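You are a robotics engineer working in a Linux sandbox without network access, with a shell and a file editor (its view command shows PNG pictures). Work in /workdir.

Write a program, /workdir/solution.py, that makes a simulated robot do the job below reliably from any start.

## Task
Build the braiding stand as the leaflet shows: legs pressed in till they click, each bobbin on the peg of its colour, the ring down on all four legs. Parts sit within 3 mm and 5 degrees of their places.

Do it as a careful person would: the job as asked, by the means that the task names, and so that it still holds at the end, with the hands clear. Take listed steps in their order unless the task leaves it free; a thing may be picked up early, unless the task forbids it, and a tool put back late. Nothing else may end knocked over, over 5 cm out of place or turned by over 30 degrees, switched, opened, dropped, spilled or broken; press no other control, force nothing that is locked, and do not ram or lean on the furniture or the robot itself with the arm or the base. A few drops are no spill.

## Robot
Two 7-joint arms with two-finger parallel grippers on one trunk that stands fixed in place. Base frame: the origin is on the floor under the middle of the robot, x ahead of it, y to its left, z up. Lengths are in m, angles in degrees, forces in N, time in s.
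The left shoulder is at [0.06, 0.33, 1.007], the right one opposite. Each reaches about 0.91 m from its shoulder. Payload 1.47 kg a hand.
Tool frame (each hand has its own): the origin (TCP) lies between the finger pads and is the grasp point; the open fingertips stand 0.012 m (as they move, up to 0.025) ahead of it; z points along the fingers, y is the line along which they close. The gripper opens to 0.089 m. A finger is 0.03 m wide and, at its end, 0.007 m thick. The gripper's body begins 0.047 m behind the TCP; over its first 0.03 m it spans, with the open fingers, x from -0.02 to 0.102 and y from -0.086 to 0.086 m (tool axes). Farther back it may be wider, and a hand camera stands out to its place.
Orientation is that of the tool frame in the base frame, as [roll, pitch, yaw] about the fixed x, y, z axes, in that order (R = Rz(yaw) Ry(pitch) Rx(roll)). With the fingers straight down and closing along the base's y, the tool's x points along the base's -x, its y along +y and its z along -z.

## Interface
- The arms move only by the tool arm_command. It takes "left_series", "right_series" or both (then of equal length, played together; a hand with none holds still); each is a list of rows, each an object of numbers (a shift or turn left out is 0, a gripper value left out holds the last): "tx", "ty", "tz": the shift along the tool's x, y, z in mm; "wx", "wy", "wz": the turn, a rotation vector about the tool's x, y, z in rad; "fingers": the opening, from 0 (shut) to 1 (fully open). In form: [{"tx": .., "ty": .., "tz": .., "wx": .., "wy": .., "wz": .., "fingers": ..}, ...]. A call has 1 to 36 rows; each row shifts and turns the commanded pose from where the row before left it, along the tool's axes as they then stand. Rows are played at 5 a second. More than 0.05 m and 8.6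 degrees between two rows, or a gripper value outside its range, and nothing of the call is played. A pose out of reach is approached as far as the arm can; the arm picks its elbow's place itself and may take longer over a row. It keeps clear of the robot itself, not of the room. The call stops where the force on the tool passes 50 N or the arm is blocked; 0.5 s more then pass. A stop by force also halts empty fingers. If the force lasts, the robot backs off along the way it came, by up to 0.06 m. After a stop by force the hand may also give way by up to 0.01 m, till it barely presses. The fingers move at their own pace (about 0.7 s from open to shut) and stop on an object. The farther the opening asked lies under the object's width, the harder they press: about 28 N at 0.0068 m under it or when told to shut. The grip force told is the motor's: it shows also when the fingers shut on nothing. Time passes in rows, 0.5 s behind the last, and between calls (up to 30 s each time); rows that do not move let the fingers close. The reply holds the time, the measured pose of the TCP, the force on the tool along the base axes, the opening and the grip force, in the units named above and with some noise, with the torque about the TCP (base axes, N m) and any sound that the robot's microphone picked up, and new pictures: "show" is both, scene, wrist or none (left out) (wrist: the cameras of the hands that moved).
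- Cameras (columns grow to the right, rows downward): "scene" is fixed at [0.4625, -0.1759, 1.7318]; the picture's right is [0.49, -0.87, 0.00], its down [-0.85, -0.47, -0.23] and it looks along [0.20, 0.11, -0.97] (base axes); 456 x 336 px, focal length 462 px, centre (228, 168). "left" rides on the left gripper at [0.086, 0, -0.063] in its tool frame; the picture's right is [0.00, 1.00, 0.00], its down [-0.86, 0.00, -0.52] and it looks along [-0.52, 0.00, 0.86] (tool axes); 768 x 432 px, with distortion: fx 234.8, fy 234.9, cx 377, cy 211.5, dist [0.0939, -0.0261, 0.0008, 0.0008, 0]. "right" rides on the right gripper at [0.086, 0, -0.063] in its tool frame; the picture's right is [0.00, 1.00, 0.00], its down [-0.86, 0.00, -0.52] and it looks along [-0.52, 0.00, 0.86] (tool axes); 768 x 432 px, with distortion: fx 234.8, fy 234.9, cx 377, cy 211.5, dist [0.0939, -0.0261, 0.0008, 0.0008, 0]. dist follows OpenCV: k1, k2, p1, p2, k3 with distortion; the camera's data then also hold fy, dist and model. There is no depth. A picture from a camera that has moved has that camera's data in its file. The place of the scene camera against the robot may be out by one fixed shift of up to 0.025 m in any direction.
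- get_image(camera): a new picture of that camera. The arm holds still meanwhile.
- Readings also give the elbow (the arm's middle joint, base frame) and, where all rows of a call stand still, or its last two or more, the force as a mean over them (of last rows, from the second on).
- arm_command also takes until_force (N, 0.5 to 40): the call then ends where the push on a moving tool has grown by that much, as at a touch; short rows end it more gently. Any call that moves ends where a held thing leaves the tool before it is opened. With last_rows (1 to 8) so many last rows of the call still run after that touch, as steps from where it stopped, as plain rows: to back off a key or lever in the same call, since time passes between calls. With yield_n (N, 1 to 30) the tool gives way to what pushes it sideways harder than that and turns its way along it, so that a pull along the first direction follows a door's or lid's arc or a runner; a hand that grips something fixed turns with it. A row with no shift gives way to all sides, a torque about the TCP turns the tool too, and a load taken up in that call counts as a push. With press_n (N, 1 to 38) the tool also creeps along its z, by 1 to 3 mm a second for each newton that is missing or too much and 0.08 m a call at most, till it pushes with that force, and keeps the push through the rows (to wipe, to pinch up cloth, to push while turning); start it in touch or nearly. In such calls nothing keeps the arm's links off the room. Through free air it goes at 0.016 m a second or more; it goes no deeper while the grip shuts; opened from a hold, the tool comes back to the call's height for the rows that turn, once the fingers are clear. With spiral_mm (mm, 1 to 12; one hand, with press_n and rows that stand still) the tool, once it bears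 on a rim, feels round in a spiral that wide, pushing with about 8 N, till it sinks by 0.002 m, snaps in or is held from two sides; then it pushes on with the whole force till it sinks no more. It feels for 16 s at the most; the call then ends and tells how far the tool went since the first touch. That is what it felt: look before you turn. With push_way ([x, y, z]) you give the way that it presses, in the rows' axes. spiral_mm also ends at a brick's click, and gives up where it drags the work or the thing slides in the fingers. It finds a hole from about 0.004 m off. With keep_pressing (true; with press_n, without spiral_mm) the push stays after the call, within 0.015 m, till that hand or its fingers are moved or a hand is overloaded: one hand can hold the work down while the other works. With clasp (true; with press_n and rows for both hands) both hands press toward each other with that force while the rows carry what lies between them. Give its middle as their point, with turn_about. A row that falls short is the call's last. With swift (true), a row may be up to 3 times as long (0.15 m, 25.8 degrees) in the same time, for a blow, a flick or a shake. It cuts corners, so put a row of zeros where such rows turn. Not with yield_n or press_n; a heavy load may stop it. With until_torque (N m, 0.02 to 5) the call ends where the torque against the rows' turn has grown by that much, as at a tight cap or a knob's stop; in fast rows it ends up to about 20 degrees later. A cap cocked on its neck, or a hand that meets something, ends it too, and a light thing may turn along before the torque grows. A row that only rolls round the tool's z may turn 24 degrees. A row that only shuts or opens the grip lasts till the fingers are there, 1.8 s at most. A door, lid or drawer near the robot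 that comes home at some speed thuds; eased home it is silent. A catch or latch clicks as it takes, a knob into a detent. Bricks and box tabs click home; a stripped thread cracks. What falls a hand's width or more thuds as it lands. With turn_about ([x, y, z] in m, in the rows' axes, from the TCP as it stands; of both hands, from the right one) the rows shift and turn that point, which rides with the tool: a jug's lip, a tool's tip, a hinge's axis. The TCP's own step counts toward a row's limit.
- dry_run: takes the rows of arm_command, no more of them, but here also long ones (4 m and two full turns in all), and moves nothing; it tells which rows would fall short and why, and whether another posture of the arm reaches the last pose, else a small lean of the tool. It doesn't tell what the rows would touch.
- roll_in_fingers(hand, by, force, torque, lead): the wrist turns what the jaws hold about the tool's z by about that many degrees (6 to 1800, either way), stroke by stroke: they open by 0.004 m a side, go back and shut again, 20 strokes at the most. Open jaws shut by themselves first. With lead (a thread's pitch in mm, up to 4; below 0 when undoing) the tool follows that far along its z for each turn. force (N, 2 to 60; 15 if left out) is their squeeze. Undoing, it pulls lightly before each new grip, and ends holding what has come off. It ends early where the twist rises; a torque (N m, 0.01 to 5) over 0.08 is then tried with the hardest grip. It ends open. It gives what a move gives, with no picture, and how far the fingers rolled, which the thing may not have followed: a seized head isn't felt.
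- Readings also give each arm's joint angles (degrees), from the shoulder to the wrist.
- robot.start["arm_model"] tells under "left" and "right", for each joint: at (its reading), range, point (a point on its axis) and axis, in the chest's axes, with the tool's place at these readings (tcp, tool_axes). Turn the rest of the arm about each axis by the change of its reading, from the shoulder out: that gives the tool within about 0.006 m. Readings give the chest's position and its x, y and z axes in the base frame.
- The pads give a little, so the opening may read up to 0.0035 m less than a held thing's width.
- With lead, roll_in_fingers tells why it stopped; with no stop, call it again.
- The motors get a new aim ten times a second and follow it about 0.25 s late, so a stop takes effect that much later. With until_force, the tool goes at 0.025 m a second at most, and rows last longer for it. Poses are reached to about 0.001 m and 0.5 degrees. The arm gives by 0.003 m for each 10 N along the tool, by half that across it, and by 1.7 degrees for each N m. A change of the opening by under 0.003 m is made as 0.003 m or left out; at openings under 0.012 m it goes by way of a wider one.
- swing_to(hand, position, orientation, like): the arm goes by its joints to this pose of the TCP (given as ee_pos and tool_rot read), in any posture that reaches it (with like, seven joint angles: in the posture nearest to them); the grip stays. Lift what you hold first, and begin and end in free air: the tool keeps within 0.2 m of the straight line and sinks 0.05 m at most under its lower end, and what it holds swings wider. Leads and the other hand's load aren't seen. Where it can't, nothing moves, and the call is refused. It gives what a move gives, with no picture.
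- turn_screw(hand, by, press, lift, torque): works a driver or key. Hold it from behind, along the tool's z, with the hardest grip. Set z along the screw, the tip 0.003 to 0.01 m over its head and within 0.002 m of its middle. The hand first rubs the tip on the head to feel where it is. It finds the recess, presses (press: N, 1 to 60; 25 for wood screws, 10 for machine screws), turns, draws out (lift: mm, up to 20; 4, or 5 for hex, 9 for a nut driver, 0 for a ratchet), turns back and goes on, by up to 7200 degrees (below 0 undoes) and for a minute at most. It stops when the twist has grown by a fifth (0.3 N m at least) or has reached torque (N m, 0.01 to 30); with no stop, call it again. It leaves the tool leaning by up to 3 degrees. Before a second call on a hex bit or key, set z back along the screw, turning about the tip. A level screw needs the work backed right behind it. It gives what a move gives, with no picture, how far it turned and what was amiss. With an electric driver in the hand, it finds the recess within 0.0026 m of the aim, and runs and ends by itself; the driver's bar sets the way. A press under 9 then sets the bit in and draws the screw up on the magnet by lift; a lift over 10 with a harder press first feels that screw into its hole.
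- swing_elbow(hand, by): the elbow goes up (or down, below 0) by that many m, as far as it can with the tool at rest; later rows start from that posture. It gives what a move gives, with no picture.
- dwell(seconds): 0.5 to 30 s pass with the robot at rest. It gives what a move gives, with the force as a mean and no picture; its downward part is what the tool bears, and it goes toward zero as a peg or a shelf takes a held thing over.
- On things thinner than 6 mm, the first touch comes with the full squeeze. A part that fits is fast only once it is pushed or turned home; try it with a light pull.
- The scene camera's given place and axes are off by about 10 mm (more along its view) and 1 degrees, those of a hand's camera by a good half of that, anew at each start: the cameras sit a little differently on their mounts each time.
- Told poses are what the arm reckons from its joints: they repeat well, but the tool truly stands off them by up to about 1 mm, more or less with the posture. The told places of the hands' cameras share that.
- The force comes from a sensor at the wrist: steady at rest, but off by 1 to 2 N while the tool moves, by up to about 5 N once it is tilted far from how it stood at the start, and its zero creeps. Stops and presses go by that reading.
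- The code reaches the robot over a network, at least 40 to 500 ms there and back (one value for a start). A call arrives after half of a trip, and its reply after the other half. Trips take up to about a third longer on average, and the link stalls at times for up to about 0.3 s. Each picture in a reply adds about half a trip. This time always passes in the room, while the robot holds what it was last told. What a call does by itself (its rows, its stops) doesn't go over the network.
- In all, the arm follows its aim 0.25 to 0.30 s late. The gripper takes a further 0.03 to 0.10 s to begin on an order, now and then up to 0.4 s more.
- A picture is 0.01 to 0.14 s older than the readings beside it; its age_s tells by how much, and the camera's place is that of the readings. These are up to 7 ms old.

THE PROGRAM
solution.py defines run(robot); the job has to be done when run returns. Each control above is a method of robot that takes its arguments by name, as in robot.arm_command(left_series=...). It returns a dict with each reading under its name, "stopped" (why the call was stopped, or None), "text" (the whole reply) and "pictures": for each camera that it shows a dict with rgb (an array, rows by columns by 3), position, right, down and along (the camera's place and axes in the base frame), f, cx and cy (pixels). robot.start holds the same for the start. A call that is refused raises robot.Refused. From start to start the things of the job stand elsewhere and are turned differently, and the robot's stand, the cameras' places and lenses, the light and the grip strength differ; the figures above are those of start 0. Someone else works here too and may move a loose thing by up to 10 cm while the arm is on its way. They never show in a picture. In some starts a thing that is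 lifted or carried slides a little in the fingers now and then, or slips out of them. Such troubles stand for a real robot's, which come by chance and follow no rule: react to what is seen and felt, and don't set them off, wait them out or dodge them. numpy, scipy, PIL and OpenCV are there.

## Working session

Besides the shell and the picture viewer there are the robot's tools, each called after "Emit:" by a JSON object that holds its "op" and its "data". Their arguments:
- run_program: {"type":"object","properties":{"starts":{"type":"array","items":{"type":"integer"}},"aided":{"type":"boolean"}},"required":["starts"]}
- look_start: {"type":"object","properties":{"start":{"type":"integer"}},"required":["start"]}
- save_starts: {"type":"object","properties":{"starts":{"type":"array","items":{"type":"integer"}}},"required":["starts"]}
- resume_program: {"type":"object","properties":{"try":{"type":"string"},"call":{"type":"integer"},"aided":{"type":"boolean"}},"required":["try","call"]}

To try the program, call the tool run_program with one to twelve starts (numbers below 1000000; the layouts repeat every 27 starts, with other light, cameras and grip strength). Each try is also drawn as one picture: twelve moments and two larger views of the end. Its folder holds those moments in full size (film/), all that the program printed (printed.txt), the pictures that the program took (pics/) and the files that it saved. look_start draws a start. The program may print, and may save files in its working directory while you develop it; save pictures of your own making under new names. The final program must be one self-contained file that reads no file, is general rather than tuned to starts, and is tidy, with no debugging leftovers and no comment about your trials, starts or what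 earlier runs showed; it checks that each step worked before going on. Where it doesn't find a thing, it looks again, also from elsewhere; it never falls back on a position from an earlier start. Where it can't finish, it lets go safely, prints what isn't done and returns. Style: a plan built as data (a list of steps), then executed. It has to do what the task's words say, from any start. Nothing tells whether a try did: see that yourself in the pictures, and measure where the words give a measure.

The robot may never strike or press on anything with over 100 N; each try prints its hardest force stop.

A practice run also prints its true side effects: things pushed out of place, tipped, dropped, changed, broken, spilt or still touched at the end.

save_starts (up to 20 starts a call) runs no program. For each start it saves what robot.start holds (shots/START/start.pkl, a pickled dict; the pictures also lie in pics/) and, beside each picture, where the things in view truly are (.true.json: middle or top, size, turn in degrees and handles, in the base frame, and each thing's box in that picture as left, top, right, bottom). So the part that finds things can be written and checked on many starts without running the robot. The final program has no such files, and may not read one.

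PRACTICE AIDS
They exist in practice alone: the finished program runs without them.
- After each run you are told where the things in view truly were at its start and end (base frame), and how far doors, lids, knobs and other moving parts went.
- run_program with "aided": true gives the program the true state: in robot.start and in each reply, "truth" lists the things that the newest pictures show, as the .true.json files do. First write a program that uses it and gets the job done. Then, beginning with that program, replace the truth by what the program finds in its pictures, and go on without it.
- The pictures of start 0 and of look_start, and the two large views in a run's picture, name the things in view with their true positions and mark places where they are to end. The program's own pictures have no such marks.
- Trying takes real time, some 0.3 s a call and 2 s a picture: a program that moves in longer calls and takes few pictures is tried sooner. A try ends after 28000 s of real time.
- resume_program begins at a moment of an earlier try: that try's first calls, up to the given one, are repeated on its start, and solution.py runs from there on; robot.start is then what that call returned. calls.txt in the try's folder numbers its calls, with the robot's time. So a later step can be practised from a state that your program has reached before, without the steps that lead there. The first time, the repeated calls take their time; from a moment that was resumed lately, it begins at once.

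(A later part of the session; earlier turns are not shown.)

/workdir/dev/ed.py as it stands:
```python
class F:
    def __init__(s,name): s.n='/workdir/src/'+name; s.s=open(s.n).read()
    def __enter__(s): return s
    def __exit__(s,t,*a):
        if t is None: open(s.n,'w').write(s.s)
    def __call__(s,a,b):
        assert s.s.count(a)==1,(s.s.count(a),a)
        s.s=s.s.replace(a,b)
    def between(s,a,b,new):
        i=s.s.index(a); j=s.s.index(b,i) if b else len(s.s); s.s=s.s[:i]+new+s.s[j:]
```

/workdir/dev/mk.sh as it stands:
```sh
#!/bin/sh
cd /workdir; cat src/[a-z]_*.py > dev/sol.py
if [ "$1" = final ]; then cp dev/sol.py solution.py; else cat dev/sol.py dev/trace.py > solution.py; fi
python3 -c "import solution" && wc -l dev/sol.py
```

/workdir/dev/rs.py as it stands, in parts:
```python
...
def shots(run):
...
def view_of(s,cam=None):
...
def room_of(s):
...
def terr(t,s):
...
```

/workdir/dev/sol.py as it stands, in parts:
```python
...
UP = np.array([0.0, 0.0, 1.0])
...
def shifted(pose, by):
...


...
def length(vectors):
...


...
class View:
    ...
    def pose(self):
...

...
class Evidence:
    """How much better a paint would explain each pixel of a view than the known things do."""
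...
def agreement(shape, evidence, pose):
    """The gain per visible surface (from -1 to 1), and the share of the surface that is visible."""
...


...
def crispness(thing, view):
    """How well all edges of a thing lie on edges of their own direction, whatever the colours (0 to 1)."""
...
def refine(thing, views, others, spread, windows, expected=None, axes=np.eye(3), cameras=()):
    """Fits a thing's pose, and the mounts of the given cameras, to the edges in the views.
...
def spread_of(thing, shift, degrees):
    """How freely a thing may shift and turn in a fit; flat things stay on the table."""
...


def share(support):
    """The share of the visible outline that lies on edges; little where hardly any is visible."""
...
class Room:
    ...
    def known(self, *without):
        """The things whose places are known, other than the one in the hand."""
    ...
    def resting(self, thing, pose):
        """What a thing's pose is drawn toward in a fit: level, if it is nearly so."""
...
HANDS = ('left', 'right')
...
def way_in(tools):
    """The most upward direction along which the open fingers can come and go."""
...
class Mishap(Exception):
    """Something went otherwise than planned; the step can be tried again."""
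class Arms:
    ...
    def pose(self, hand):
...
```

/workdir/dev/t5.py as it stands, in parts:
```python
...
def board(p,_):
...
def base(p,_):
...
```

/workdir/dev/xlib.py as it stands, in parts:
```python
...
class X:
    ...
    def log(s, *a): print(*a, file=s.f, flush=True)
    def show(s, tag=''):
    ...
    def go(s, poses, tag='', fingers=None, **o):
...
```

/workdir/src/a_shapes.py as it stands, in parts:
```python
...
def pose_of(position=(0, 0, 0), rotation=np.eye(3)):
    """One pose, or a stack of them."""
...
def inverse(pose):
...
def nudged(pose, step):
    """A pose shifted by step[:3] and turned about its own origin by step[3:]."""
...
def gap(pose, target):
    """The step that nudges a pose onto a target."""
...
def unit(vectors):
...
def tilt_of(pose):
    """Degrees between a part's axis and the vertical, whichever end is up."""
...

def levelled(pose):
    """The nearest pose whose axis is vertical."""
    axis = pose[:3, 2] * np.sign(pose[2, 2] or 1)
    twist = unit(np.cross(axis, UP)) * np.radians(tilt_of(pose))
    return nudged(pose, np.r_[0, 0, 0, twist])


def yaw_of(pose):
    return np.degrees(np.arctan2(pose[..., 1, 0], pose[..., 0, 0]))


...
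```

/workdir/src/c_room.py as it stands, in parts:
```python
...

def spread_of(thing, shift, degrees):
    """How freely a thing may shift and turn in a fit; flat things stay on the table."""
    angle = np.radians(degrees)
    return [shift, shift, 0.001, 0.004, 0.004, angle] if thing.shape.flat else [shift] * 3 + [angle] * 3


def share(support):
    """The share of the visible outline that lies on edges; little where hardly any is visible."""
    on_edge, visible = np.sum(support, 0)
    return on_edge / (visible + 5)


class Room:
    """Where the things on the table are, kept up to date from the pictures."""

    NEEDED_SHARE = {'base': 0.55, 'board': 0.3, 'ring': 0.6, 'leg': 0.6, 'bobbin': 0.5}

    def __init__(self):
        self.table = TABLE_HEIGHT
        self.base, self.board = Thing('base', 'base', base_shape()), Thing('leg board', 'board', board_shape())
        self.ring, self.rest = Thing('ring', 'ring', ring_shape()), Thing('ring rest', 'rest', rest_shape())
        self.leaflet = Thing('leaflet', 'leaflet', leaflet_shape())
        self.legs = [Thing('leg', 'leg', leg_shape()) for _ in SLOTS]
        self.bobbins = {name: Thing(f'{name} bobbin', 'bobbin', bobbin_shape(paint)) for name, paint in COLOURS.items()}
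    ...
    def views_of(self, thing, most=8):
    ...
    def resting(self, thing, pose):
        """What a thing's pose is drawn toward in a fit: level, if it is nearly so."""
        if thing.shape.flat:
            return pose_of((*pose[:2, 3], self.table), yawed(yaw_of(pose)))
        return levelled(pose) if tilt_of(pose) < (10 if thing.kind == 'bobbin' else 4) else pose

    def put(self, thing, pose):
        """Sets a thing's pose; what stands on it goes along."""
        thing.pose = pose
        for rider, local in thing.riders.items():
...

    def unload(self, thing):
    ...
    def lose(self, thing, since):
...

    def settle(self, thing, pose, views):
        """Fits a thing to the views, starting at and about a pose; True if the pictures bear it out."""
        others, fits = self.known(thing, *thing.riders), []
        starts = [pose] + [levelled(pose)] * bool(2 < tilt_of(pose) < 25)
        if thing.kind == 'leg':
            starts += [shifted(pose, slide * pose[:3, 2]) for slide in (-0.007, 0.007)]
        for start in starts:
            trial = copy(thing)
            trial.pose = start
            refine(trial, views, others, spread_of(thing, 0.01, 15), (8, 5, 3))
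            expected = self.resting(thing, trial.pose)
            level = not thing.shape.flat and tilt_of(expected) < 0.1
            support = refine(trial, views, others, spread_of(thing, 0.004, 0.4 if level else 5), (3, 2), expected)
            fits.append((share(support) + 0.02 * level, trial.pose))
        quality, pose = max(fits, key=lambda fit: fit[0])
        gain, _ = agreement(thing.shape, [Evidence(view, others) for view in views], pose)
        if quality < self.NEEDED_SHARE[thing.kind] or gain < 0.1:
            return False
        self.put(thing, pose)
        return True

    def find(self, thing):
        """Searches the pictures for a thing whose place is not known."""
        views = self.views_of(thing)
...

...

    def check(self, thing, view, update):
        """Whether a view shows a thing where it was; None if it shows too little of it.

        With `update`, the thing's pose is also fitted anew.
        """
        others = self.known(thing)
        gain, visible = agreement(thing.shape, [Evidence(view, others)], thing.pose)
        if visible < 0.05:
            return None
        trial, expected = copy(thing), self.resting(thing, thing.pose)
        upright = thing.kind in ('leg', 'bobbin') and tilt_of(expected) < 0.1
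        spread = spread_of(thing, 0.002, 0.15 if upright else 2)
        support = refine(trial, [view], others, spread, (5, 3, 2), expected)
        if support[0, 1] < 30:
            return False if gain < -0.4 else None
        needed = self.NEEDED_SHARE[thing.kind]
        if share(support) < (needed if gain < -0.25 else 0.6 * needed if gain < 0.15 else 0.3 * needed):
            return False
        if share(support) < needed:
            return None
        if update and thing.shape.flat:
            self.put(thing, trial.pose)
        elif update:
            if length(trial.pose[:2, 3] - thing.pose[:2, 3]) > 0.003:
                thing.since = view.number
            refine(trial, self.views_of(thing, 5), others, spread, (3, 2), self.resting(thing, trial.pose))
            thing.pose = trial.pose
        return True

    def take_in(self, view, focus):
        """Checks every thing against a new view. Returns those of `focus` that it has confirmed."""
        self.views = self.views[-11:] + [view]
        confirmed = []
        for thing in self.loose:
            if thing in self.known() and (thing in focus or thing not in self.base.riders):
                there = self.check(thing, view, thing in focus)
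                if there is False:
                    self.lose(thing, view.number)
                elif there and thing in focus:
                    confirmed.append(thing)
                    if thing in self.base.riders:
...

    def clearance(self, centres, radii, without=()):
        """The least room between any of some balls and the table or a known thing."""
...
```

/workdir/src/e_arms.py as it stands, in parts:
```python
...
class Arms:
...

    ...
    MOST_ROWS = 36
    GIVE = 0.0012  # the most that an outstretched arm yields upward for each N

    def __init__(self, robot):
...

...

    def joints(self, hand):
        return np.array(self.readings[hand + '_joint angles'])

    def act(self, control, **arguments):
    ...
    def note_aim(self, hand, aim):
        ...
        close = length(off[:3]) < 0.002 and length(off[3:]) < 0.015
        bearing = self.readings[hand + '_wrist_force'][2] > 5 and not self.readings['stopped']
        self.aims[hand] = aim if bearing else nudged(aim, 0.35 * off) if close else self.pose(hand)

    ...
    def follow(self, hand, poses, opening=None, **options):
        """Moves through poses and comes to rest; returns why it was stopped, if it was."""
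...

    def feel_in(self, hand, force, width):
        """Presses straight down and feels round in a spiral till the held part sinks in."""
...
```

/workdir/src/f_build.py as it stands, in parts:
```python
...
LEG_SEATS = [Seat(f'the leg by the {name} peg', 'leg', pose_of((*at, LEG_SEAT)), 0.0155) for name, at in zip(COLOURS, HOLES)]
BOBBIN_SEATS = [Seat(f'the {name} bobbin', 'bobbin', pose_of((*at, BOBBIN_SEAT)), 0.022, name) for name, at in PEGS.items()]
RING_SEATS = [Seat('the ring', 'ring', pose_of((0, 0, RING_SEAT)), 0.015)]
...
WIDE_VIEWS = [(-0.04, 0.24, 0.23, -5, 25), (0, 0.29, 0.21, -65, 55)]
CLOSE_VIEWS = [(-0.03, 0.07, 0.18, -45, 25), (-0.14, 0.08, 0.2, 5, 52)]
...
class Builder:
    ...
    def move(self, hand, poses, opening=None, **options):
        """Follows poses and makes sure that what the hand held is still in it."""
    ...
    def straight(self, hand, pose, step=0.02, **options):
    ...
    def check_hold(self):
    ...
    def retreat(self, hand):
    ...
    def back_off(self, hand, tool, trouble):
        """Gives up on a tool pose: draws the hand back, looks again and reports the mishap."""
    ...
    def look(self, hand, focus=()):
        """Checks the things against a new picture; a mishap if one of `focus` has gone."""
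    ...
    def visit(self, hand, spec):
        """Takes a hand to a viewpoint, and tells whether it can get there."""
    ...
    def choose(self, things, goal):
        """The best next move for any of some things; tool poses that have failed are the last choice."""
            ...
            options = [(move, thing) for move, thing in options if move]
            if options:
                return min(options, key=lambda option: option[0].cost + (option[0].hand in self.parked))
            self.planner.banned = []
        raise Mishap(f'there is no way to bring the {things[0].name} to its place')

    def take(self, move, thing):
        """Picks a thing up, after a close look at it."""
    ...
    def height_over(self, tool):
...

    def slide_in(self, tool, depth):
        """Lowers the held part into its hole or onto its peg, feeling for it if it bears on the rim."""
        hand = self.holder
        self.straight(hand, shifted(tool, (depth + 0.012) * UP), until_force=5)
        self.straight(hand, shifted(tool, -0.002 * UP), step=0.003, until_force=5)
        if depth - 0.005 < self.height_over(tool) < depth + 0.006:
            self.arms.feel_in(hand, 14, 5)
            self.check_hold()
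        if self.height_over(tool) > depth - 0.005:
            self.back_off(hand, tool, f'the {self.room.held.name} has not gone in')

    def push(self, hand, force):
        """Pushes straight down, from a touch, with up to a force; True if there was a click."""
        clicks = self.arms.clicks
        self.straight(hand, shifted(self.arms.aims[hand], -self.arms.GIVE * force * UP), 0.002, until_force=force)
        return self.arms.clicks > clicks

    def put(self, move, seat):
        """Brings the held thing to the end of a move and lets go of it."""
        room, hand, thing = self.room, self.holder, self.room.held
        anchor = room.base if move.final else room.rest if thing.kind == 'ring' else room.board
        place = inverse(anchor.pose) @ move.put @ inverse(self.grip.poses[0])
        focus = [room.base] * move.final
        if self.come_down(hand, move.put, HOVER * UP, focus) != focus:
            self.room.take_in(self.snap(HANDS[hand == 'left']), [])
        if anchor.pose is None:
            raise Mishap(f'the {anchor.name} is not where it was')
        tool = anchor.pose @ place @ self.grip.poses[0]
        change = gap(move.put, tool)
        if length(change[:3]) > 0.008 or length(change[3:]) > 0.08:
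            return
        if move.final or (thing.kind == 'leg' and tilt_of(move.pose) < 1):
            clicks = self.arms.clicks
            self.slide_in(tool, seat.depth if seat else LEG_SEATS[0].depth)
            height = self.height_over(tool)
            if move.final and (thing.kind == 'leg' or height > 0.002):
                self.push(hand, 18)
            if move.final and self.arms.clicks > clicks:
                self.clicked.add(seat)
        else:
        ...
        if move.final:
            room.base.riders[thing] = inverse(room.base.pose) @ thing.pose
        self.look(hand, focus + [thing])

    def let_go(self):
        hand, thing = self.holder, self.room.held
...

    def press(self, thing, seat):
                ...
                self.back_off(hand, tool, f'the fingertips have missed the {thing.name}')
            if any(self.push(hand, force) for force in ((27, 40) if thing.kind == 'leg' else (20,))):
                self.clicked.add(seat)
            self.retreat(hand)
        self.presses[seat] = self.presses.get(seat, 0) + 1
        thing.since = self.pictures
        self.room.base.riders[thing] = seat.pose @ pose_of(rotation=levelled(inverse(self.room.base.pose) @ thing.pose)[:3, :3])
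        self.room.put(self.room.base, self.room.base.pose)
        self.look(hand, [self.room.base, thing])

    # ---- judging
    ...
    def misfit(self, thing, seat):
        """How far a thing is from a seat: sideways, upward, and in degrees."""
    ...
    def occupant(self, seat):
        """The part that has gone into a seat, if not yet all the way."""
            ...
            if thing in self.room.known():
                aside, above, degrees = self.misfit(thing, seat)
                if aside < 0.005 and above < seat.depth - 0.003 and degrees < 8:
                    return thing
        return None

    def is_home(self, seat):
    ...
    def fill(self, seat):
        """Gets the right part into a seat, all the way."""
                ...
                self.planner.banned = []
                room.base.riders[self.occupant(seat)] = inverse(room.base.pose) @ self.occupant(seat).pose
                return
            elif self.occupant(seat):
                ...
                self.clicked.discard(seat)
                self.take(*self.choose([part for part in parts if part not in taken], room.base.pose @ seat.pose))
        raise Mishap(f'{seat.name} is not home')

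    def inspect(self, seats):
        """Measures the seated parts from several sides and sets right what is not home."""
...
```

```bash
cd /workdir; cat runs/01[89]_start2/log.txt | sed 's/  */ /g'
```

```text
start 149.2s dp [0. 0. 0. 0. 0. 0.] aim [0. 0. 0. 0. 0. 0.] F [ 0.1 -0.5 0. ] M [ 5. -1. 3.] o0.0 stopped in row 5 (left hand): the force on the tool changed by as much as was as
cl1 150.2s dp [-0.4 0.3 -0.2 -0.2 -0.2 -0. ] aim [-0.7 0.4 -4. 0. 0. 0. ] F [-0.1 -0.8 3.8] M [ 9. -2. 5.] o0.0 
cl2 151.2s dp [ 0.7 -0.7 -0.1 -0. -0.2 0. ] aim [-0.7 -0. -8. 0.5 0.4 0.1] F [-0.1 -0.3 7.3] M [6. 4. 2.] o0.0 
cl3 152.2s dp [-0.5 -0.2 -0.7 0.1 0.1 0.1] aim [ -2.3 1.1 -12. 0.7 1. 0.1] F [ 0.2 -0.9 10.1] M [10. 2. 4.] o0.0 
cl4 153.3s dp [ 0.4 -0.3 -0.4 0.3 0. 0.1] aim [ -2.3 1.6 -16. 0.9 1.2 -0. ] F [-0.2 -0.8 14.4] M [7. 6. 2.] o0.0 
cl5 154.3s dp [-0.6 0. -0.7 0.1 0.3 0.2] aim [ -3.6 2.2 -20. 0.7 1.4 -0.2] F [ 0. -0.6 17.5] M [9. 7. 2.] o0.0 
cl6 155.3s dp [-0.3 -0.1 -1.7 -0.2 0. -0.3] aim [ -3.6 2.6 -24. 0.7 1.3 -0.5] F [-1.2 0. 20.7] M [10. 11. 4.] o0.0 heard: snap
rest 156.4s dp [ 0.5 0.2 -0.5 -0. -0.2 0.1] aim [0. 0. 0. 0. 0. 0.] F [ 0.2 -0.2 -0.5] M [ 1. -1. 0.] o0.0 
start 136.3s dp [0. 0. 0. 0. 0. 0.] aim [0. 0. 0. 0. 0. 0.] F [ 0.4 -1. -0.2] M [ 6. -3. 6.] o21.6 stopped in row 11 (left hand): the force on the tool changed by as much as was a
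cl1 137.4s dp [-0.1 -0.1 -0.1 -0.1 -0.2 -0. ] aim [-0.7 0.4 -4. 0. 0. 0. ] F [ 0. -0.2 3.4] M [10. -1. 6.] o21.6 
cl2 138.4s dp [-0.1 0. -0.2 -0. -0.2 -0.1] aim [-1.5 1.6 -8. 0.2 0.3 0. ] F [-0.7 -1. 6.9] M [ 3. -1. 5.] o21.6 
cl3 139.4s dp [-0.1 0. -0.2 -0.1 -0.1 -0.1] aim [ -2.8 2.5 -12. 0.4 0.8 0.2] F [ 0.7 -1. 10.3] M [ 5. -7. 6.] o21.6 
cl4 140.5s dp [-0.1 0. -0.3 -0.2 -0.1 0.3] aim [ -3.4 3.3 -16. 0.6 1.2 0.4] F [-0.4 0. 13.9] M [ 2. -4. 2.] o21.6 
cl5 141.5s dp [-0.2 0.3 -0.3 -0.1 -0. 0.1] aim [ -4.5 4.6 -20. 1.1 1.6 0.2] F [ 1.4 -2.6 16.5] M [ -7. -16. 6.] o21.6 
cl6 142.5s dp [-0.1 0. -1.9 0.3 0.4 0.1] aim [ -4.7 4.4 -24. 1.4 2. 0. ] F [-0.4 -0.9 19.9] M [ 0. -11. 9.] o21.6 heard: snap
rest 144.4s dp [-0.1 0. -1.9 0.2 0.2 0.1] aim [0. 0. 0. 0. 0. 0.] F [ 1.2 -1.6 -4.4] M [4. 0. 7.] o21.6 
```

```bash
cd /workdir; cat dev/sol.py dev/xlib.py > solution.py; cat >> solution.py <<'EOF'
def run(robot):
    x = X(robot, 'right'); x.show('start')
    start = x.pose()
    x.go([shifted(start, -0.003 * k * UP) for k in range(1, 18)], 'down', until_force=10, yield_n=1.5)
    x.log(x.r['text'][:600])
    x.go([shifted(x.aim, -0.003 * k * UP) for k in range(1, 12)], 'down', until_force=10, yield_n=1.5)
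    x.go([x.aim], 'open', fingers=0.5)
    x.go([shifted(x.aim, 0.02 * k * UP) for k in (1, 2, 3, 3)], 'up')
EOF
```

```text
(no output)
```

Emit:
{"op": "resume_program", "data": {"try": "015_start0", "call": 244, "aided": true}}

```text
start 0: the program ran to its end; ended at 472 s after 4 calls; force stops 0; side effects: none; picture: runs/020_start0/film.png
truly, at the start (base frame, m): braiding stand base middle [0.662, -0.184, 0.763], turned -93.0 degrees; braiding bobbin middle [0.688, -0.013, 0.771], turned 14.0 degrees; braiding bobbin middle [0.669, 0.137, 0.76], turned 122.0 degrees; braiding bobbin middle [0.756, -0.03, 0.771], turned 115.0 degrees; braiding bobbin middle [0.63, -0.017, 0.771], turned -36.0 degrees; braiding ring middle [0.69, -0.414, 0.776], turned -77.0 degrees; stand leg middle [0.567, 0.049, 0.813], turned -86.0 degrees; stand leg middle [0.625, 0.053, 0.813], turned -86.0 degrees; stand leg middle [0.683, 0.057, 0.813], turned -86.0 degrees; stand leg middle [0.741, 0.061, 0.813], turned -86.0 degrees; spool pack middle [0.572, 0.325, 0.759], turned -95.0 degrees; spool pack middle [0.66, 0.325, 0.759], turned -84.0 degrees; spool pack middle [0.572, 0.419, 0.759], turned -86.0 degrees; mat middle [0.66, 0.372, 0.742], turned -90.0 degrees; spool pack middle [0.66, 0.419, 0.759], turned -92.0 degrees; leg board middle [0.656, 0.019, 0.755], turned -86.0 degrees
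truly, at the end (base frame, m): braiding stand base middle [0.662, -0.184, 0.763], turned -93.0 degrees; braiding bobbin middle [0.591, -0.106, 0.784], turned -149.0 degrees; braiding bobbin middle [0.584, -0.254, 0.784], turned 115.0 degrees; braiding bobbin middle [0.732, -0.261, 0.784], turned -159.0 degrees; braiding bobbin middle [0.739, -0.114, 0.784], turned -75.0 degrees; braiding ring middle [0.69, -0.414, 0.776], turned -77.0 degrees; stand leg middle [0.699, -0.225, 0.807], turned -109.0 degrees; stand leg middle [0.621, -0.221, 0.807], turned -103.0 degrees; stand leg middle [0.625, -0.143, 0.807], turned -97.0 degrees; stand leg middle [0.703, -0.147, 0.807], turned -97.0 degrees; leg board middle [0.656, 0.019, 0.755], turned -86.0 degrees; spool pack middle [0.572, 0.325, 0.759], turned -95.0 degrees; spool pack middle [0.572, 0.419, 0.759], turned -86.0 degrees; spool pack middle [0.66, 0.325, 0.759], turned -84.0 degrees; spool pack middle [0.66, 0.419, 0.759], turned -92.0 degrees; mat middle [0.66, 0.372, 0.742], turned -90.0 degrees
```

```bash
cd /workdir; cat runs/020_start0/log.txt | sed 's/  */ /g' | cut -c1-260
```

```text
start 464.5s dp [0. 0. 0. 0. 0. 0.] aim [0. 0. 0. 0. 0. 0.] F [ 0.1 0.7 -0.1] M [-8. 1. -1.] o36.0 
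down 468.0s dp [ -0.3 -1. -34.8 -0.5 -0.1 0. ] aim [ -0.3 -1. -34.8 -0.5 -0.1 0. ] F [ 0.2 -0.6 2.2] M [-12. 1. 0.] o36.0 stopped in row 15 (right hand): the force on the tool changed by as much as was 
time_s: 468.0
left_ee_pos: [0.4601, 0.3598, 1.0201]
left_tool_rot: [179.9, -34.9, -15.1]
left_wrist_force: [0.9, 0.9, -0.4]
left_moment: [-0.15, 0.09, -0.09]
left_opening: 0.0887
left_finger_force: 0.0
left_joint angles: [-10.1, -36.7, 1.4, 153.1, 26.4, 33.9, -42.2]
left_elbow: [-0.071, 0.3051, 1.273]
right_ee_pos: [0.5925, -0.0929, 0.7943]
right_tool_rot: [-179.9, 36.1, 85.6]
right_wrist_force: [0.2, -0.6, 2.2]
right_moment: [-0.12, 0.01, 0.0]
right_opening: 0.036
right_finger_force: 27.7
right_joint angles: [-125.6, -57.1, 147.9, 70.3, -2.5, 79.4, -54.4]
right_elbow: [0.2401, -0.126, 1.129]

down 469.2s dp [ -0.3 -0.9 -34.9 -0.7 -0.2 -0. ] aim [ -0.3 -0.9 -34.9 -0.7 -0.2 -0. ] F [ 0.3 -0.5 1.1] M [-5. 3. -1.] o36.0 stopped in row 3 (right hand): the force on the tool changed by as much as was a
open 470.2s dp [ -0.3 -0.9 -34.9 -0.7 -0.2 -0. ] aim [ -0.3 -0.9 -34.9 -0.7 -0.2 -0. ] F [0.2 0.5 0.5] M [-3. 3. -1.] o45.0 
up 471.6s dp [ 0.1 -0.7 25.1 -0.6 -0.2 -0. ] aim [-0.3 -0.9 25.1 -0.7 -0.2 -0. ] F [0.3 0.4 0.2] M [-5. 4. -3.] o45.0 
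```

```bash
cd /workdir/dev; cat > b1.py <<'EOF'
from rs import *
for run in ('015_start2','015_start0'):
    S=shots(run); out=[]
    for s in S[10:71]:
        r=room_of(s); 
        if r.base.pose is None: continue
        v=view_of(s); v.carried=[copy(r.held)] if r.held else []
        res=[]
        for d in (0,0.005,0.01):
            t=copy(r.base); t.pose=shifted(t.pose,np.array([0.7,0.7,0])*d); others=r.known(r.base)
            gain,vis=agreement(t.shape,[Evidence(v,others)],t.pose)
            sup=refine(t,[v],others,spread_of(t,0.002,2),(5,3,2),r.resting(t,t.pose))
            res.append('%d/%d'%(100*share(sup),1000*length(t.pose[:2,3]-r.base.pose[:2,3])))
            if d==0: h='%d:n%d g%.1f'%(s['k'],sup[0,1],gain)
        out.append(h+' '+' '.join(res))
    print(run,' | '.join(out))
EOF
python3 b1.py
```

```text
015_start2 10:n175 g0.8 96/1 96/1 47/4 | 11:n106 g0.8 92/0 91/0 11/8 | 12:n79 g0.7 78/1 78/1 7/8 | 13:n167 g0.8 95/0 96/0 10/7 | 14:n174 g0.8 97/0 97/0 7/8 | 15:n184 g0.8 96/0 96/0 8/8 | 16:n228 g0.8 95/0 95/0 95/1 | 17:n237 g0.8 91/0 92/0 11/8 | 18:n221 g0.8 84/1 85/1 11/9 | 19:n179 g0.8 96/0 96/0 11/8 | 20:n185 g0.8 97/0 97/0 9/8 | 21:n189 g0.8 96/0 96/0 14/9 | 22:n235 g0.8 96/0 96/0 15/8 | 23:n224 g0.8 96/0 96/0 24/6 | 24:n226 g0.7 96/0 96/0 24/6 | 25:n236 g0.8 96/0 96/0 14/8 | 26:n222 g0.8 96/0 96/0 28/5 | 27:n218 g0.7 97/0 97/0 28/5 | 28:n201 g0.7 89/0 89/0 14/9 | 29:n192 g0.7 88/0 88/0 13/9 | 30:n145 g0.8 96/1 96/1 29/5 | 31:n160 g0.7 95/1 95/1 5/9 | 32:n167 g0.4 8/0 16/5 10/10 | 33:n187 g0.7 96/0 96/0 21/8 | 34:n157 g0.7 90/0 91/0 23/8 | 35:n144 g0.7 86/0 86/0 17/7 | 36:n147 g0.7 95/0 95/0 12/9 | 37:n140 g0.7 94/0 94/0 11/10 | 38:n175 g0.7 94/0 94/0 16/9 | 39:n86 g0.6 92/0 93/0 36/6 | 40:n48 g0.1 88/0 86/0 19/8 | 41:n45 g0.2 90/0 68/1 7/8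 | 42:n133 g0.6 93/1 93/1 25/8 | 43:n149 g0.6 94/0 94/0 19/7 | 44:n151 g0.7 91/0 91/0 15/8 | 45:n151 g0.6 94/1 95/1 73/1 | 46:n175 g0.6 95/1 94/1 12/8 | 47:n176 g0.6 96/2 21/2 13/8 | 48:n111 g0.6 90/1 89/1 21/7 | 49:n128 g0.5 91/0 48/2 20/8 | 50:n131 g0.6 83/0 83/0 22/8 | 51:n151 g0.7 95/0 95/0 92/0 | 52:n182 g0.6 94/1 95/1 21/7 | 53:n165 g0.6 93/1 93/1 17/9 | 54:n159 g0.7 93/0 94/0 13/8 | 55:n174 g0.7 93/0 93/0 9/8 | 56:n175 g0.7 90/0 91/0 9/8 | 57:n113 g0.4 81/0 82/0 33/6 | 58:n127 g0.5 93/0 94/0 16/8 | 59:n140 g0.5 93/0 29/1 13/8 | 60:n135 g0.6 84/0 84/0 22/8 | 61:n153 g0.6 88/0 87/0 13/9 | 62:n160 g0.7 85/0 84/0 16/9 | 63:n133 g0.5 88/0 87/0 37/5 | 64:n119 g0.4 91/0 89/0 60/1 | 65:n115 g0.5 85/0 84/0 79/1 | 66:n115 g0.5 90/2 90/2 89/3 | 67:n111 g0.4 89/0 49/2 45/6 | 68:n58 g0.5 84/1 40/3 13/8 | 69:n56 g0.5 85/0 36/3 16/9 | 70:n76 g0.4 69/0 60/0 10/9
015_start0 10:n239 g0.8 97/0 97/0 40/4 | 11:n176 g0.8 92/0 93/0 13/9 | 12:n157 g0.7 85/0 79/0 14/9 | 13:n198 g0.8 97/0 97/0 9/8 | 14:n207 g0.9 97/0 97/0 7/9 | 15:n211 g0.8 97/0 97/0 10/8 | 16:n244 g0.8 90/0 90/0 14/7 | 17:n238 g0.8 97/0 97/0 21/5 | 18:n121 g0.6 93/0 94/0 20/9 | 19:n108 g0.6 87/0 88/0 19/8 | 20:n113 g0.6 85/0 85/0 24/8 | 21:n153 g0.8 96/0 96/0 13/8 | 22:n162 g0.7 96/0 96/0 12/8 | 23:n168 g0.7 95/0 95/0 10/8 | 24:n209 g0.7 95/0 94/0 94/1 | 25:n210 g0.7 93/0 93/0 10/8 | 26:n194 g0.7 88/0 88/0 8/8 | 27:n143 g0.8 94/0 94/0 9/8 | 28:n159 g0.8 96/0 96/0 6/8 | 29:n146 g0.8 92/0 92/0 10/8 | 30:n196 g0.7 95/1 95/1 15/7 | 31:n183 g0.7 92/0 92/0 13/8 | 32:n170 g0.7 89/1 89/0 11/7 | 33:n144 g0.8 93/0 93/0 11/9 | 34:n140 g0.8 92/0 92/0 8/9 | 35:n172 g0.8 94/0 94/0 11/9 | 36:n121 g0.7 94/0 94/0 54/3 | 37:n110 g0.6 80/0 52/2 17/8 | 38:n126 g0.7 82/0 50/2 19/8 | 39:n140 g0.7 94/1 94/1 31/5 | 40:n159 g0.6 93/0 93/0 12/8 |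 41:n129 g0.7 91/0 91/0 18/8 | 42:n139 g0.6 86/0 87/0 16/8 | 43:n162 g0.6 92/0 92/0 12/8 | 44:n148 g0.7 87/0 87/0 70/1 | 45:n176 g0.7 91/0 92/0 11/8 | 46:n177 g0.6 91/1 6/4 9/9 | 47:n142 g0.6 91/0 92/0 17/7 | 48:n149 g0.6 94/0 94/0 14/7 | 49:n150 g0.6 85/0 86/0 13/8 | 50:n54 g0.2 91/0 91/1 76/2 | 51:n17 g0.2 68/0 68/0 4/9 | 52:n5 g0.0 30/0 18/4 0/9 | 53:n152 g0.7 92/1 92/1 21/6 | 54:n182 g0.8 93/0 93/0 10/10 | 55:n182 g0.7 91/0 91/0 14/9 | 56:n111 g0.5 87/0 86/0 23/5 | 57:n141 g0.5 91/0 60/0 8/8 | 58:n151 g0.6 91/0 18/2 10/8 | 59:n150 g0.8 93/0 93/0 15/9 | 60:n142 g0.6 88/0 89/0 29/4 | 61:n77 g0.4 91/0 92/0 16/8 | 62:n61 g0.2 87/0 55/2 9/9 | 63:n75 g0.3 91/0 42/1 6/9 | 64:n154 g0.5 92/0 92/0 21/9 | 65:n195 g0.4 82/0 81/0 18/10 | 66:n199 g0.4 84/0 72/0 17/9 | 67:n163 g0.2 26/0 28/5 22/9 | 68:n141 g0.5 67/7 36/5 33/7 | 69:n183 g0.6 65/7 34/6 34/7 | 70:n168 g0.6 13/0 25/6 26/7
```

```bash
cd /workdir/dev; cat > e5.py <<'EOF'
from ed import F
with F('a_shapes.py') as f:
    f.between('def levelled(pose):', 'def yaw_of', '''def slant_of(pose):
    """Degrees between a part's axis and the vertical or the level, whichever is nearer."""
    return np.minimum(tilt_of(pose), 90 - tilt_of(pose))


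def levelled(pose):
    """The nearest pose that stands upright or lies flat."""
    axis, tilt = pose[:3, 2] * np.sign(pose[2, 2] or 1), tilt_of(pose)
    return nudged(pose, np.r_[0, 0, 0, unit(np.cross(axis, UP)) * np.radians(tilt - 90 * (tilt > 45))])


''')
with F('c_room.py') as f:
    f.between('def spread_of', 'def share', '''def spread_of(thing, shift, degrees, level=False):
    """How freely a thing may shift and turn in a fit; flat things stay on the table."""
    angle = np.radians(degrees)
    tip = 0.004 if level or thing.shape.flat else angle
    return np.array([shift, shift, 0.001 if thing.shape.flat else shift, tip, tip, angle])


''')
    f("{'base': 0.55,", "{'base': 0.6,")
    f("return levelled(pose) if tilt_of(pose) < (10 if thing.kind == 'bobbin' else 4) else pose", "return levelled(pose) if slant_of(pose) < (10 if thing.kind == 'bobbin' else 4) else pose")
    f.between('    def settle(', '    def find(self', '''    def settle(self, thing, pose, views):
        """Fits a thing to the views, starting at and about a pose; True if the pictures bear it out."""
        if thing is self.base:
            self.put(thing, pose)  # its riders hide some of it
        others, fits = self.known(thing), []
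        starts = [pose] + [levelled(pose)] * bool(2 < slant_of(pose) < 25)
        if thing.kind == 'leg':
            starts += [shifted(pose, slide * pose[:3, 2]) for slide in (-0.007, 0.007)]
        for start in starts:
            trial = copy(thing)
            trial.pose = start
            refine(trial, views, others, spread_of(thing, 0.01, 15), (8, 5, 3))
            expected = self.resting(thing, trial.pose)
            level = slant_of(expected) < 0.1
            support = refine(trial, views, others, spread_of(thing, 0.004, 5, level), (3, 2), expected)
            fits.append((share(support) + 0.02 * level, trial.pose))
        quality, pose = max(fits, key=lambda fit: fit[0])
        gain, _ = agreement(thing.shape, [Evidence(view, others) for view in views], pose)
        found = quality >= self.NEEDED_SHARE[thing.kind] and gain >= 0.1
        self.put(thing, pose if found else None)
        return found

''')
    f.between('    def check(self', '    def clearance', '''    def check(self, thing, view, update):
        """Whether a view shows a thing where it was; None if it shows too little of it.

        With `update`, the thing's pose is also fitted anew. A base that has slid is always followed.
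        """
        others = self.known(thing)
        gain, visible = agreement(thing.shape, [Evidence(view, others)], thing.pose)
        if visible < 0.05:
            return None
        trial, expected = copy(thing), self.resting(thing, thing.pose)
        spread = spread_of(thing, 0.002, 2, thing.kind != 'ring' and slant_of(expected) < 0.1)
        if thing in self.base.riders:
            spread[:2] = 0.0005
        support = refine(trial, [view], others, spread, (6, 4, 3, 2), expected)
        quality, needed = share(support), self.NEEDED_SHARE[thing.kind]
        if support[0, 1] < 30:
            return False if gain < -0.4 else None
        if quality < needed:
            gone = quality < (needed if gain < -0.25 else 0.6 * needed if gain < 0.15 else 0.3 * needed)
            return False if gone or (thing is self.base and support[0, 1] > 60) else None
        moved = length(trial.pose[:2, 3] - thing.pose[:2, 3]) > 0.003
        if not update and not (moved and thing is self.base):
            return True
        if moved:
            for passenger in (thing, *thing.riders):
                passenger.since = view.number
            self.unload(thing)
        if thing in self.base.riders:
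            self.ride(thing, trial.pose, self.base.riders[thing])
            return True
        if not thing.shape.flat:
            refine(trial, self.views_of(thing, 5), others, spread, (3, 2), self.resting(thing, trial.pose))
        self.put(thing, trial.pose)
        return True

    def ride(self, thing, pose, seat):
        """Notes that a thing is in a seat of the base, with the height and tilt of a pose."""
        local = inverse(self.base.pose) @ pose
        local[:2, 3] = seat[:2, 3]
        self.base.riders[thing] = local
        thing.pose = self.base.pose @ local

    def take_in(self, view, focus):
        """Checks every thing against a new view. Returns those of `focus` that it has confirmed."""
        self.views = self.views[-11:] + [view]
        confirmed = []
        for thing in self.loose:
            if thing in self.known() and (thing not in self.base.riders or (thing in focus and self.base in confirmed)):
                there = self.check(thing, view, thing in focus)
                if there is False:
                    self.lose(thing, view.number)
                elif there and thing in focus:
                    confirmed.append(thing)
        return confirmed

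    def fit_held(self, view, tool):
        """Fits the held thing. It can slide and turn only along the pads, and mostly does neither."""
        thing, fits = self.held, []
        sag = 0.1 if thing.kind == 'ring' else 0.003
        drops = np.arange(-0.012, 0.065 if thing.kind == 'leg' else 0.025, 0.004).round(3)
        swivels = (-0.5, -0.3, -0.13, 0.13, 0.3, 0.5)
        for drop, swivel in [(drop, 0) for drop in drops] + list(itertools.product((0, 0.008), swivels)):
            trial = copy(thing)
            turn = nudged(tool, np.r_[0, 0, 0, swivel * tool[:3, 1]]) @ inverse(tool)
            trial.pose = shifted(turn @ thing.pose, -drop * way_in(tool))
            spread = [0.003, 0.001, 0.003, sag, 0.03 if swivel or thing.kind == 'ring' else 0.002, sag]
            refine(trial, [view], [], spread, (9, 5, 3), axes=tool[:3, :3])
            doubt = min(0.05, 8 * length(trial.pose[:3, 3] - thing.pose[:3, 3])) + 0.09 * bool(swivel)
            fits.append((crispness(trial, view) - doubt, trial.pose))
        quality, pose = max(fits, key=lambda fit: fit[0])
        if quality > 0.35:
            thing.pose = pose
        view.carried = [copy(thing)]
        return quality

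''')
with F('e_arms.py') as f:
    f("    GIVE = 0.0012  # the most that an outstretched arm yields upward for each N\n", "")
    f('''    def joints(self, hand):
        return np.array(self.readings[hand + '_joint angles'])
''', '''    def force(self, hand):
        return np.array(self.readings[hand + '_wrist_force'])
''')
    f('''        bearing = self.readings[hand + '_wrist_force'][2] > 5 and not self.readings['stopped']
        self.aims[hand] = aim if bearing else nudged(aim, 0.35 * off) if close else self.pose(hand)''',
      '''        self.aims[hand] = nudged(aim, 0.35 * off) if close and not self.readings['stopped'] else self.pose(hand)''')
    f('''    def feel_in(''', '''    def push(self, hand, force):
        """Pushes straight down from a touch, ever harder, till there is a click, a slip or that force.

        The arm yields aslant under the load, so the aim leans against that to keep the tool in place.
        """
        start, rest, clicks = self.pose(hand), self.force(hand), self.clicks
        step = np.r_[0.004 * (0.2 * unit((self.shoulders[hand] - start[:3, 3]) * [1, 1, 0]) - UP), 0, 0, 0]
        for count in range(1, 12):
            if self.follow(hand, [nudged(start, count * step)]):
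                return
            self.aims[hand] = nudged(start, count * step)
            load, miss = self.force(hand) - rest, gap(self.pose(hand), start)
            if self.clicks > clicks or load[2] > force or miss[2] > 0.003:
                break
            step += (miss + np.r_[0.0004 * load, 0, 0, 0]) * [1, 1, 0, 1, 1, 1] / (count + 0.5)
        here = self.pose(hand)
        self.follow(hand, [nudged(here, gap(here, self.aims[hand]) / 2), here])

    def sink(self, hand, way, force):
        """Goes down by up to `way`, giving way to the sides, till the tool bears with a force."""
        return self.follow(hand, [shifted(self.aims[hand], -depth * UP) for depth in np.arange(0.003, way, 0.003)],
                           until_force=force, yield_n=1.5)

    def feel_in(''')
with F('f_build.py') as f:
    f.between('    def slide_in', '    def put(self', '''    def slide_in(self, tool, depth):
        """Lowers the held part into its hole or onto its peg, feeling for it if it bears on the rim."""
        hand = self.holder
        self.straight(hand, shifted(tool, (depth + 0.01) * UP), until_force=5)
        self.arms.sink(hand, depth + 0.03, 8)
        if depth - 0.004 < self.height_over(tool) < depth + 0.006:
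            self.arms.feel_in(hand, 10, 5)
            self.arms.sink(hand, depth + 0.015, 5)
        self.check_hold()
        if self.height_over(tool) > depth - 0.004:
            self.back_off(hand, tool, f'the {self.room.held.name} has not gone in')

''')
    f('''            height = self.height_over(tool)
            if move.final and (thing.kind == 'leg' or height > 0.002):
                self.push(hand, 18)
            if move.final and self.arms.clicks > clicks:
''', '''            if move.final and thing.kind == 'leg' and self.arms.clicks == clicks:
                self.arms.push(hand, 28)
            elif move.final and self.height_over(tool) > 0.002:
                self.arms.sink(hand, seat.depth + 0.025, 16)
            if move.final and self.arms.clicks > clicks:
''')
    f('''            room.base.riders[thing] = inverse(room.base.pose) @ thing.pose
        self.look(hand, focus + [thing])
''', '''            room.ride(thing, thing.pose, seat.pose)
        self.look_back(hand, thing)
''')
    f('''    def let_go(self):''', '''    def look_back(self, hand, thing):
        """Looks at a part that has just been handled, and makes sure of the base, which may have slid."""
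        focus = [self.room.base] * (thing in self.room.base.riders) + [thing]
        for spec in [None] + CLOSE_VIEWS + WIDE_VIEWS:
            if (spec is None or self.visit(hand, spec)) and focus[0] in self.look(hand, focus) + [thing]:
                return

    def let_go(self):''')
    f('''            if any(self.push(hand, force) for force in ((27, 40) if thing.kind == 'leg' else (20,))):
                self.clicked.add(seat)
            self.retreat(hand)
''', '''            clicks = self.arms.clicks
            if thing.kind == 'leg':
                self.arms.push(hand, 36)
            else:
                self.arms.sink(hand, seat.depth + 0.025, 16)
            if self.arms.clicks > clicks:
                self.clicked.add(seat)
            self.retreat(hand)
''')
    f('''        self.room.base.riders[thing] = seat.pose @ pose_of(rotation=levelled(inverse(self.room.base.pose) @ thing.pose)[:3, :3])
        self.room.put(self.room.base, self.room.base.pose)
        self.look(hand, [self.room.base, thing])
''', '''        self.room.ride(thing, thing.pose, seat.pose)
        self.look_back(hand, thing)
''')
    f('''        aside, above, degrees = self.misfit(thing, seat)
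        presses = self.presses.get(seat, 0)
        heard = seat.kind != 'leg' or seat in self.clicked or presses >= 2
        return heard and aside < 0.003 and above < (0.003 if presses else 0.002) and degrees < 5
''', '''        _, above, degrees = self.misfit(thing, seat)
        presses = self.presses.get(seat, 0)
        down = above < (0.003 if presses else 0.002) and degrees < 5
        return seat in self.clicked or (down and (seat.kind != 'leg' or presses >= 2))
''')
    f('''                room.base.riders[self.occupant(seat)] = inverse(room.base.pose) @ self.occupant(seat).pose
''', '''                room.ride(self.occupant(seat), self.occupant(seat).pose, seat.pose)
''')
    f('''                self.take(*self.choose([part for part in parts if part not in taken], room.base.pose @ seat.pose))
''', '''                free = [part for part in parts if part not in taken]
                self.take(*self.choose(free, room.base.pose @ seat.pose))
''')
    f('''            if options:
                return min(options, key=lambda option: option[0].cost + (option[0].hand in self.parked))
''', '''            if options:
                return min(options, key=lambda option: (option[1] in self.room.board.riders,
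                                                        option[0].cost + (option[0].hand in self.parked)))
''')
EOF
python3 e5.py; cat t4.py
```

```text
from data import *
import time
res=pickle.load(open('cal.pkl','rb')); out={}
TN=dict(ring='braiding ring',leg='stand leg',board='leg board',bobbin='braiding bobbin',base='braiding stand base')
for s in SURVEYS:
    L=log(f'007_start{s}'); T=truth(L); V,cams=views_of(L); t=time.time(); room=Room()
    ev=[Evidence(v,[]) for v in (V[0],V[5])]
    room.base.pose=search(room.base.shape,ev,0.74,[])
    V=V[1:5]+V[6:]; ok=room.calibrate(V); room.views=V; room.leaflet.pose=search_leaflet(V,room.base.pose[:3,3])
    room.find_missing(); line=[]
    for th in room.loose[1:]:
        if th.pose is None: line.append(th.name+' MISSING'); continue
        tt=min([x for x in T if x['name']==TN[th.kind]],key=lambda x:np.linalg.norm(x['centre']-th.pose[:3,3]))
        d=(th.pose[:3,3]-tt['centre'])*1000
        if th.shape.flat: d[2]=(yaw_of(th.pose)-tt['yaw']+45)%90-45
        line.append('%s %d,%d,%d/%d'%(th.name[:2],*d.round(),round(tilt_of(th.pose)-min(tt['tilt'],180-tt['tilt']))))
    t=time.time()-t
    chk=[[room.check(th,v,False) for th in room.known(room.rest,room.leaflet)] for v in V]
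    print(s,ok,'t',round(t,1),' '.join(line),'|',' '.join(''.join({True:'+',None:'.',False:'X'}[c] for c in r) for r in chk if False in r))
    room.views=[]; out[s]=(cams,room)
pickle.dump(out,open('rooms.pkl','wb'))
```

```bash
cd /workdir/dev; cat > e6.py <<'EOF'
from ed import F
with F('f_build.py') as f:
    f('''        self.room.ride(thing, thing.pose, seat.pose)
        self.look_back(hand, thing)
''', '''        self.room.ride(thing, shifted(levelled(thing.pose), -self.misfit(thing, seat)[1] * UP), seat.pose)
        self.look_back(hand, thing)
''')
    f.between('    def inspect(', '    def give_up', '''    def inspect(self, seats):
        """Measures the seated parts from several sides and sets right what is not home."""
        for _ in range(3):
            for seat in seats:
                self.fill(seat)
            parts, seen = [self.occupant(seat) for seat in seats], []
            for hand in sorted(HANDS, key=lambda hand: hand in self.parked):
                for spec in (CLOSE_VIEWS[1], WIDE_VIEWS[1]):
                    if self.visit(hand, spec):
                        seen += self.look(hand, [self.room.base, *parts])
            for part, seat in zip(parts, seats):
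                if part not in seen and seat not in self.clicked:
                    self.room.lose(part, self.pictures - 4)
            if all(self.is_home(seat) for seat in seats):
                return
        raise Mishap('not every part is home')

''')
EOF
python3 e6.py; python3 t4.py 2>&1 | cut -c1-230
cat > b2.py <<'EOF'
from rs import *
import time
def with_riders(r,s0):
    r.base.riders={}; r.board.riders={}
    P=dict(zip([*r.loose],[p for n,p in s0['state']]))
    for t in r.legs+list(r.bobbins.values())+[r.ring]:
        if P[t] is None or t is r.held: continue
        L=inverse(P[r.base])@P[t]
        if min(length(L[:3,3]-q.pose[:3,3]) for q in LEG_SEATS+BOBBIN_SEATS+RING_SEATS)<0.005: r.base.riders[t]=L
for run,ks,ref in (('015_start0',list(range(67,100,3)),66),('015_start2',range(14,80,5),None)):
    S=shots(run); out=[]
    for k in ks:
        s=S[k]; r=room_of(s); with_riders(r,S[ref or k]); v=view_of(s); v.carried=[copy(r.held)] if r.held else []
        r.put(r.base,None); r.views=[v]; t=time.time(); ok=r.find(r.base)
        out.append('%d r%d %s %.1fs'%(k,len(r.base.riders),terr(r.base,s) if ok else 'NO',time.time()-t))
    print(run,' | '.join(out))
EOF
python3 b2.py
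```

```text
1 True t 15.0 ri 0,0,-1/0 le 0,-1,0/0 le -1,-1,-3/0 le -1,-1,-3/0 le 0,0,-4/0 le -1,0,-2/0 gr 0,-2,1/3 bl -1,-1,0/0 ye 0,-1,0/0 re -1,-1,0/0 | 
5 True t 14.2 ri 1,-1,1/0 le 1,-1,-1/0 le 1,-1,0/0 le 1,0,0/0 le 1,-1,0/0 le 1,-2,0/0 gr 1,-1,1/0 bl 1,-1,1/0 ye 1,-1,0/0 re 1,-1,1/0 | 
6 True t 13.9 ri -1,-2,0/0 le 0,-1,0/0 le 0,-1,-1/0 le 0,-1,-1/0 le 0,-1,-1/0 le 0,-1,-1/0 gr 0,-1,0/0 bl 0,-1,0/0 ye 1,-1,0/0 re 0,-1,0/0 | 
12 True t 13.8 ri 1,-1,0/0 le -1,1,0/0 le 0,0,0/0 le 0,0,0/0 le 0,1,-1/0 le 0,0,0/0 gr 0,1,0/0 bl -1,0,0/0 ye 0,0,0/0 re -1,1,1/0 | 
13 True t 14.1 ri 0,-1,1/0 le 0,0,0/0 le 0,0,1/0 le 0,0,1/0 le 0,0,1/0 le 0,0,2/0 gr -1,0,1/0 bl 0,0,1/0 ye -1,0,0/0 re 0,0,1/0 | 
17 True t 14.4 ri 0,0,0/0 le 0,0,0/0 le 0,0,0/0 le 0,0,0/0 le 0,0,0/0 le 0,0,-1/0 gr 0,0,1/1 bl 0,0,0/0 ye 0,0,0/0 re 0,0,0/0 | 
18 True t 14.0 ri 1,0,1/0 le 0,1,0/0 le 0,0,1/0 le 0,1,1/0 le 0,1,1/0 le 0,1,0/0 gr 0,1,0/0 bl 0,0,0/0 ye 0,0,0/0 re 0,1,1/0 | 
19 True t 14.1 ri 0,1,1/0 le 0,0,0/0 le 0,0,-1/0 le 0,0,-1/0 le 0,0,-1/0 le 0,0,-1/0 gr 0,0,0/0 bl 0,0,0/0 ye 0,0,-1/0 re 0,0,0/0 | 
21 True t 13.6 ri 0,0,0/0 le 0,0,0/0 le 0,0,-1/0 le 0,0,-1/0 le 0,0,-1/0 le 0,0,-1/0 gr -1,1,0/0 bl 0,0,0/0 ye 0,0,0/0 re 0,0,0/0 | 
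22 True t 14.4 ri 1,1,0/0 le -1,1,0/0 le -1,1,-1/0 le -1,1,-1/0 le -1,2,-2/0 le -1,1,-1/0 gr 0,1,0/0 bl -1,0,0/0 ye 0,0,0/0 re -1,1,1/0 | 
23 True t 14.5 ri 1,0,0/0 le 1,1,0/0 le 1,1,0/0 le 1,1,0/0 le 1,1,0/0 le 1,1,0/0 gr 1,1,-1/0 bl 1,1,0/0 ye 1,1,0/0 re 1,1,0/0 | 
24 True t 15.0 ri -1,0,0/0 le 0,0,0/0 le 0,0,-1/0 le 0,0,-1/0 le 0,0,-1/0 le 0,0,-1/0 gr 0,0,-1/0 bl 0,0,0/0 ye 0,0,-1/0 re -1,0,0/0 | 
015_start0 67 r7 [  0.8   0.5 -22.5] t0.2/0 0.5s | 70 r7 [  0.    0.3 -22.2] t0.1/0 0.6s | 73 r7 [  0.   -0.3 -22.8] t0.1/0 0.5s | 76 r7 [ -0.1  -1.2 -22.5] t0.0/0 0.6s | 79 r7 [  0.2   0.4 -22.7] t0.0/0 0.6s | 82 r7 NO 1.6s | 85 r7 [  0.    0.1 -22.5] t0.0/0 0.6s | 88 r7 [ -0.3  -0.1 -23. ] t0.1/0 0.6s | 91 r7 [  1.1  -0.4 -23.4] t0.1/0 0.6s | 94 r7 [ -0.   -0.4 -22.8] t0.1/0 0.9s | 97 r7 [ -0.1  -0.6 -22.4] t0.0/0 0.5sTraceback (most recent call last):
  File "/workdir/dev/b2.py", line 13, in <module>
    s=S[k]; r=room_of(s); with_riders(r,S[ref or k]); v=view_of(s); v.carried=[copy(r.held)] if r.held else []
      ~^^^
IndexError: list index out of range
```

```bash
cd /workdir; dev/mk.sh
```

```text
1761 dev/sol.py
```

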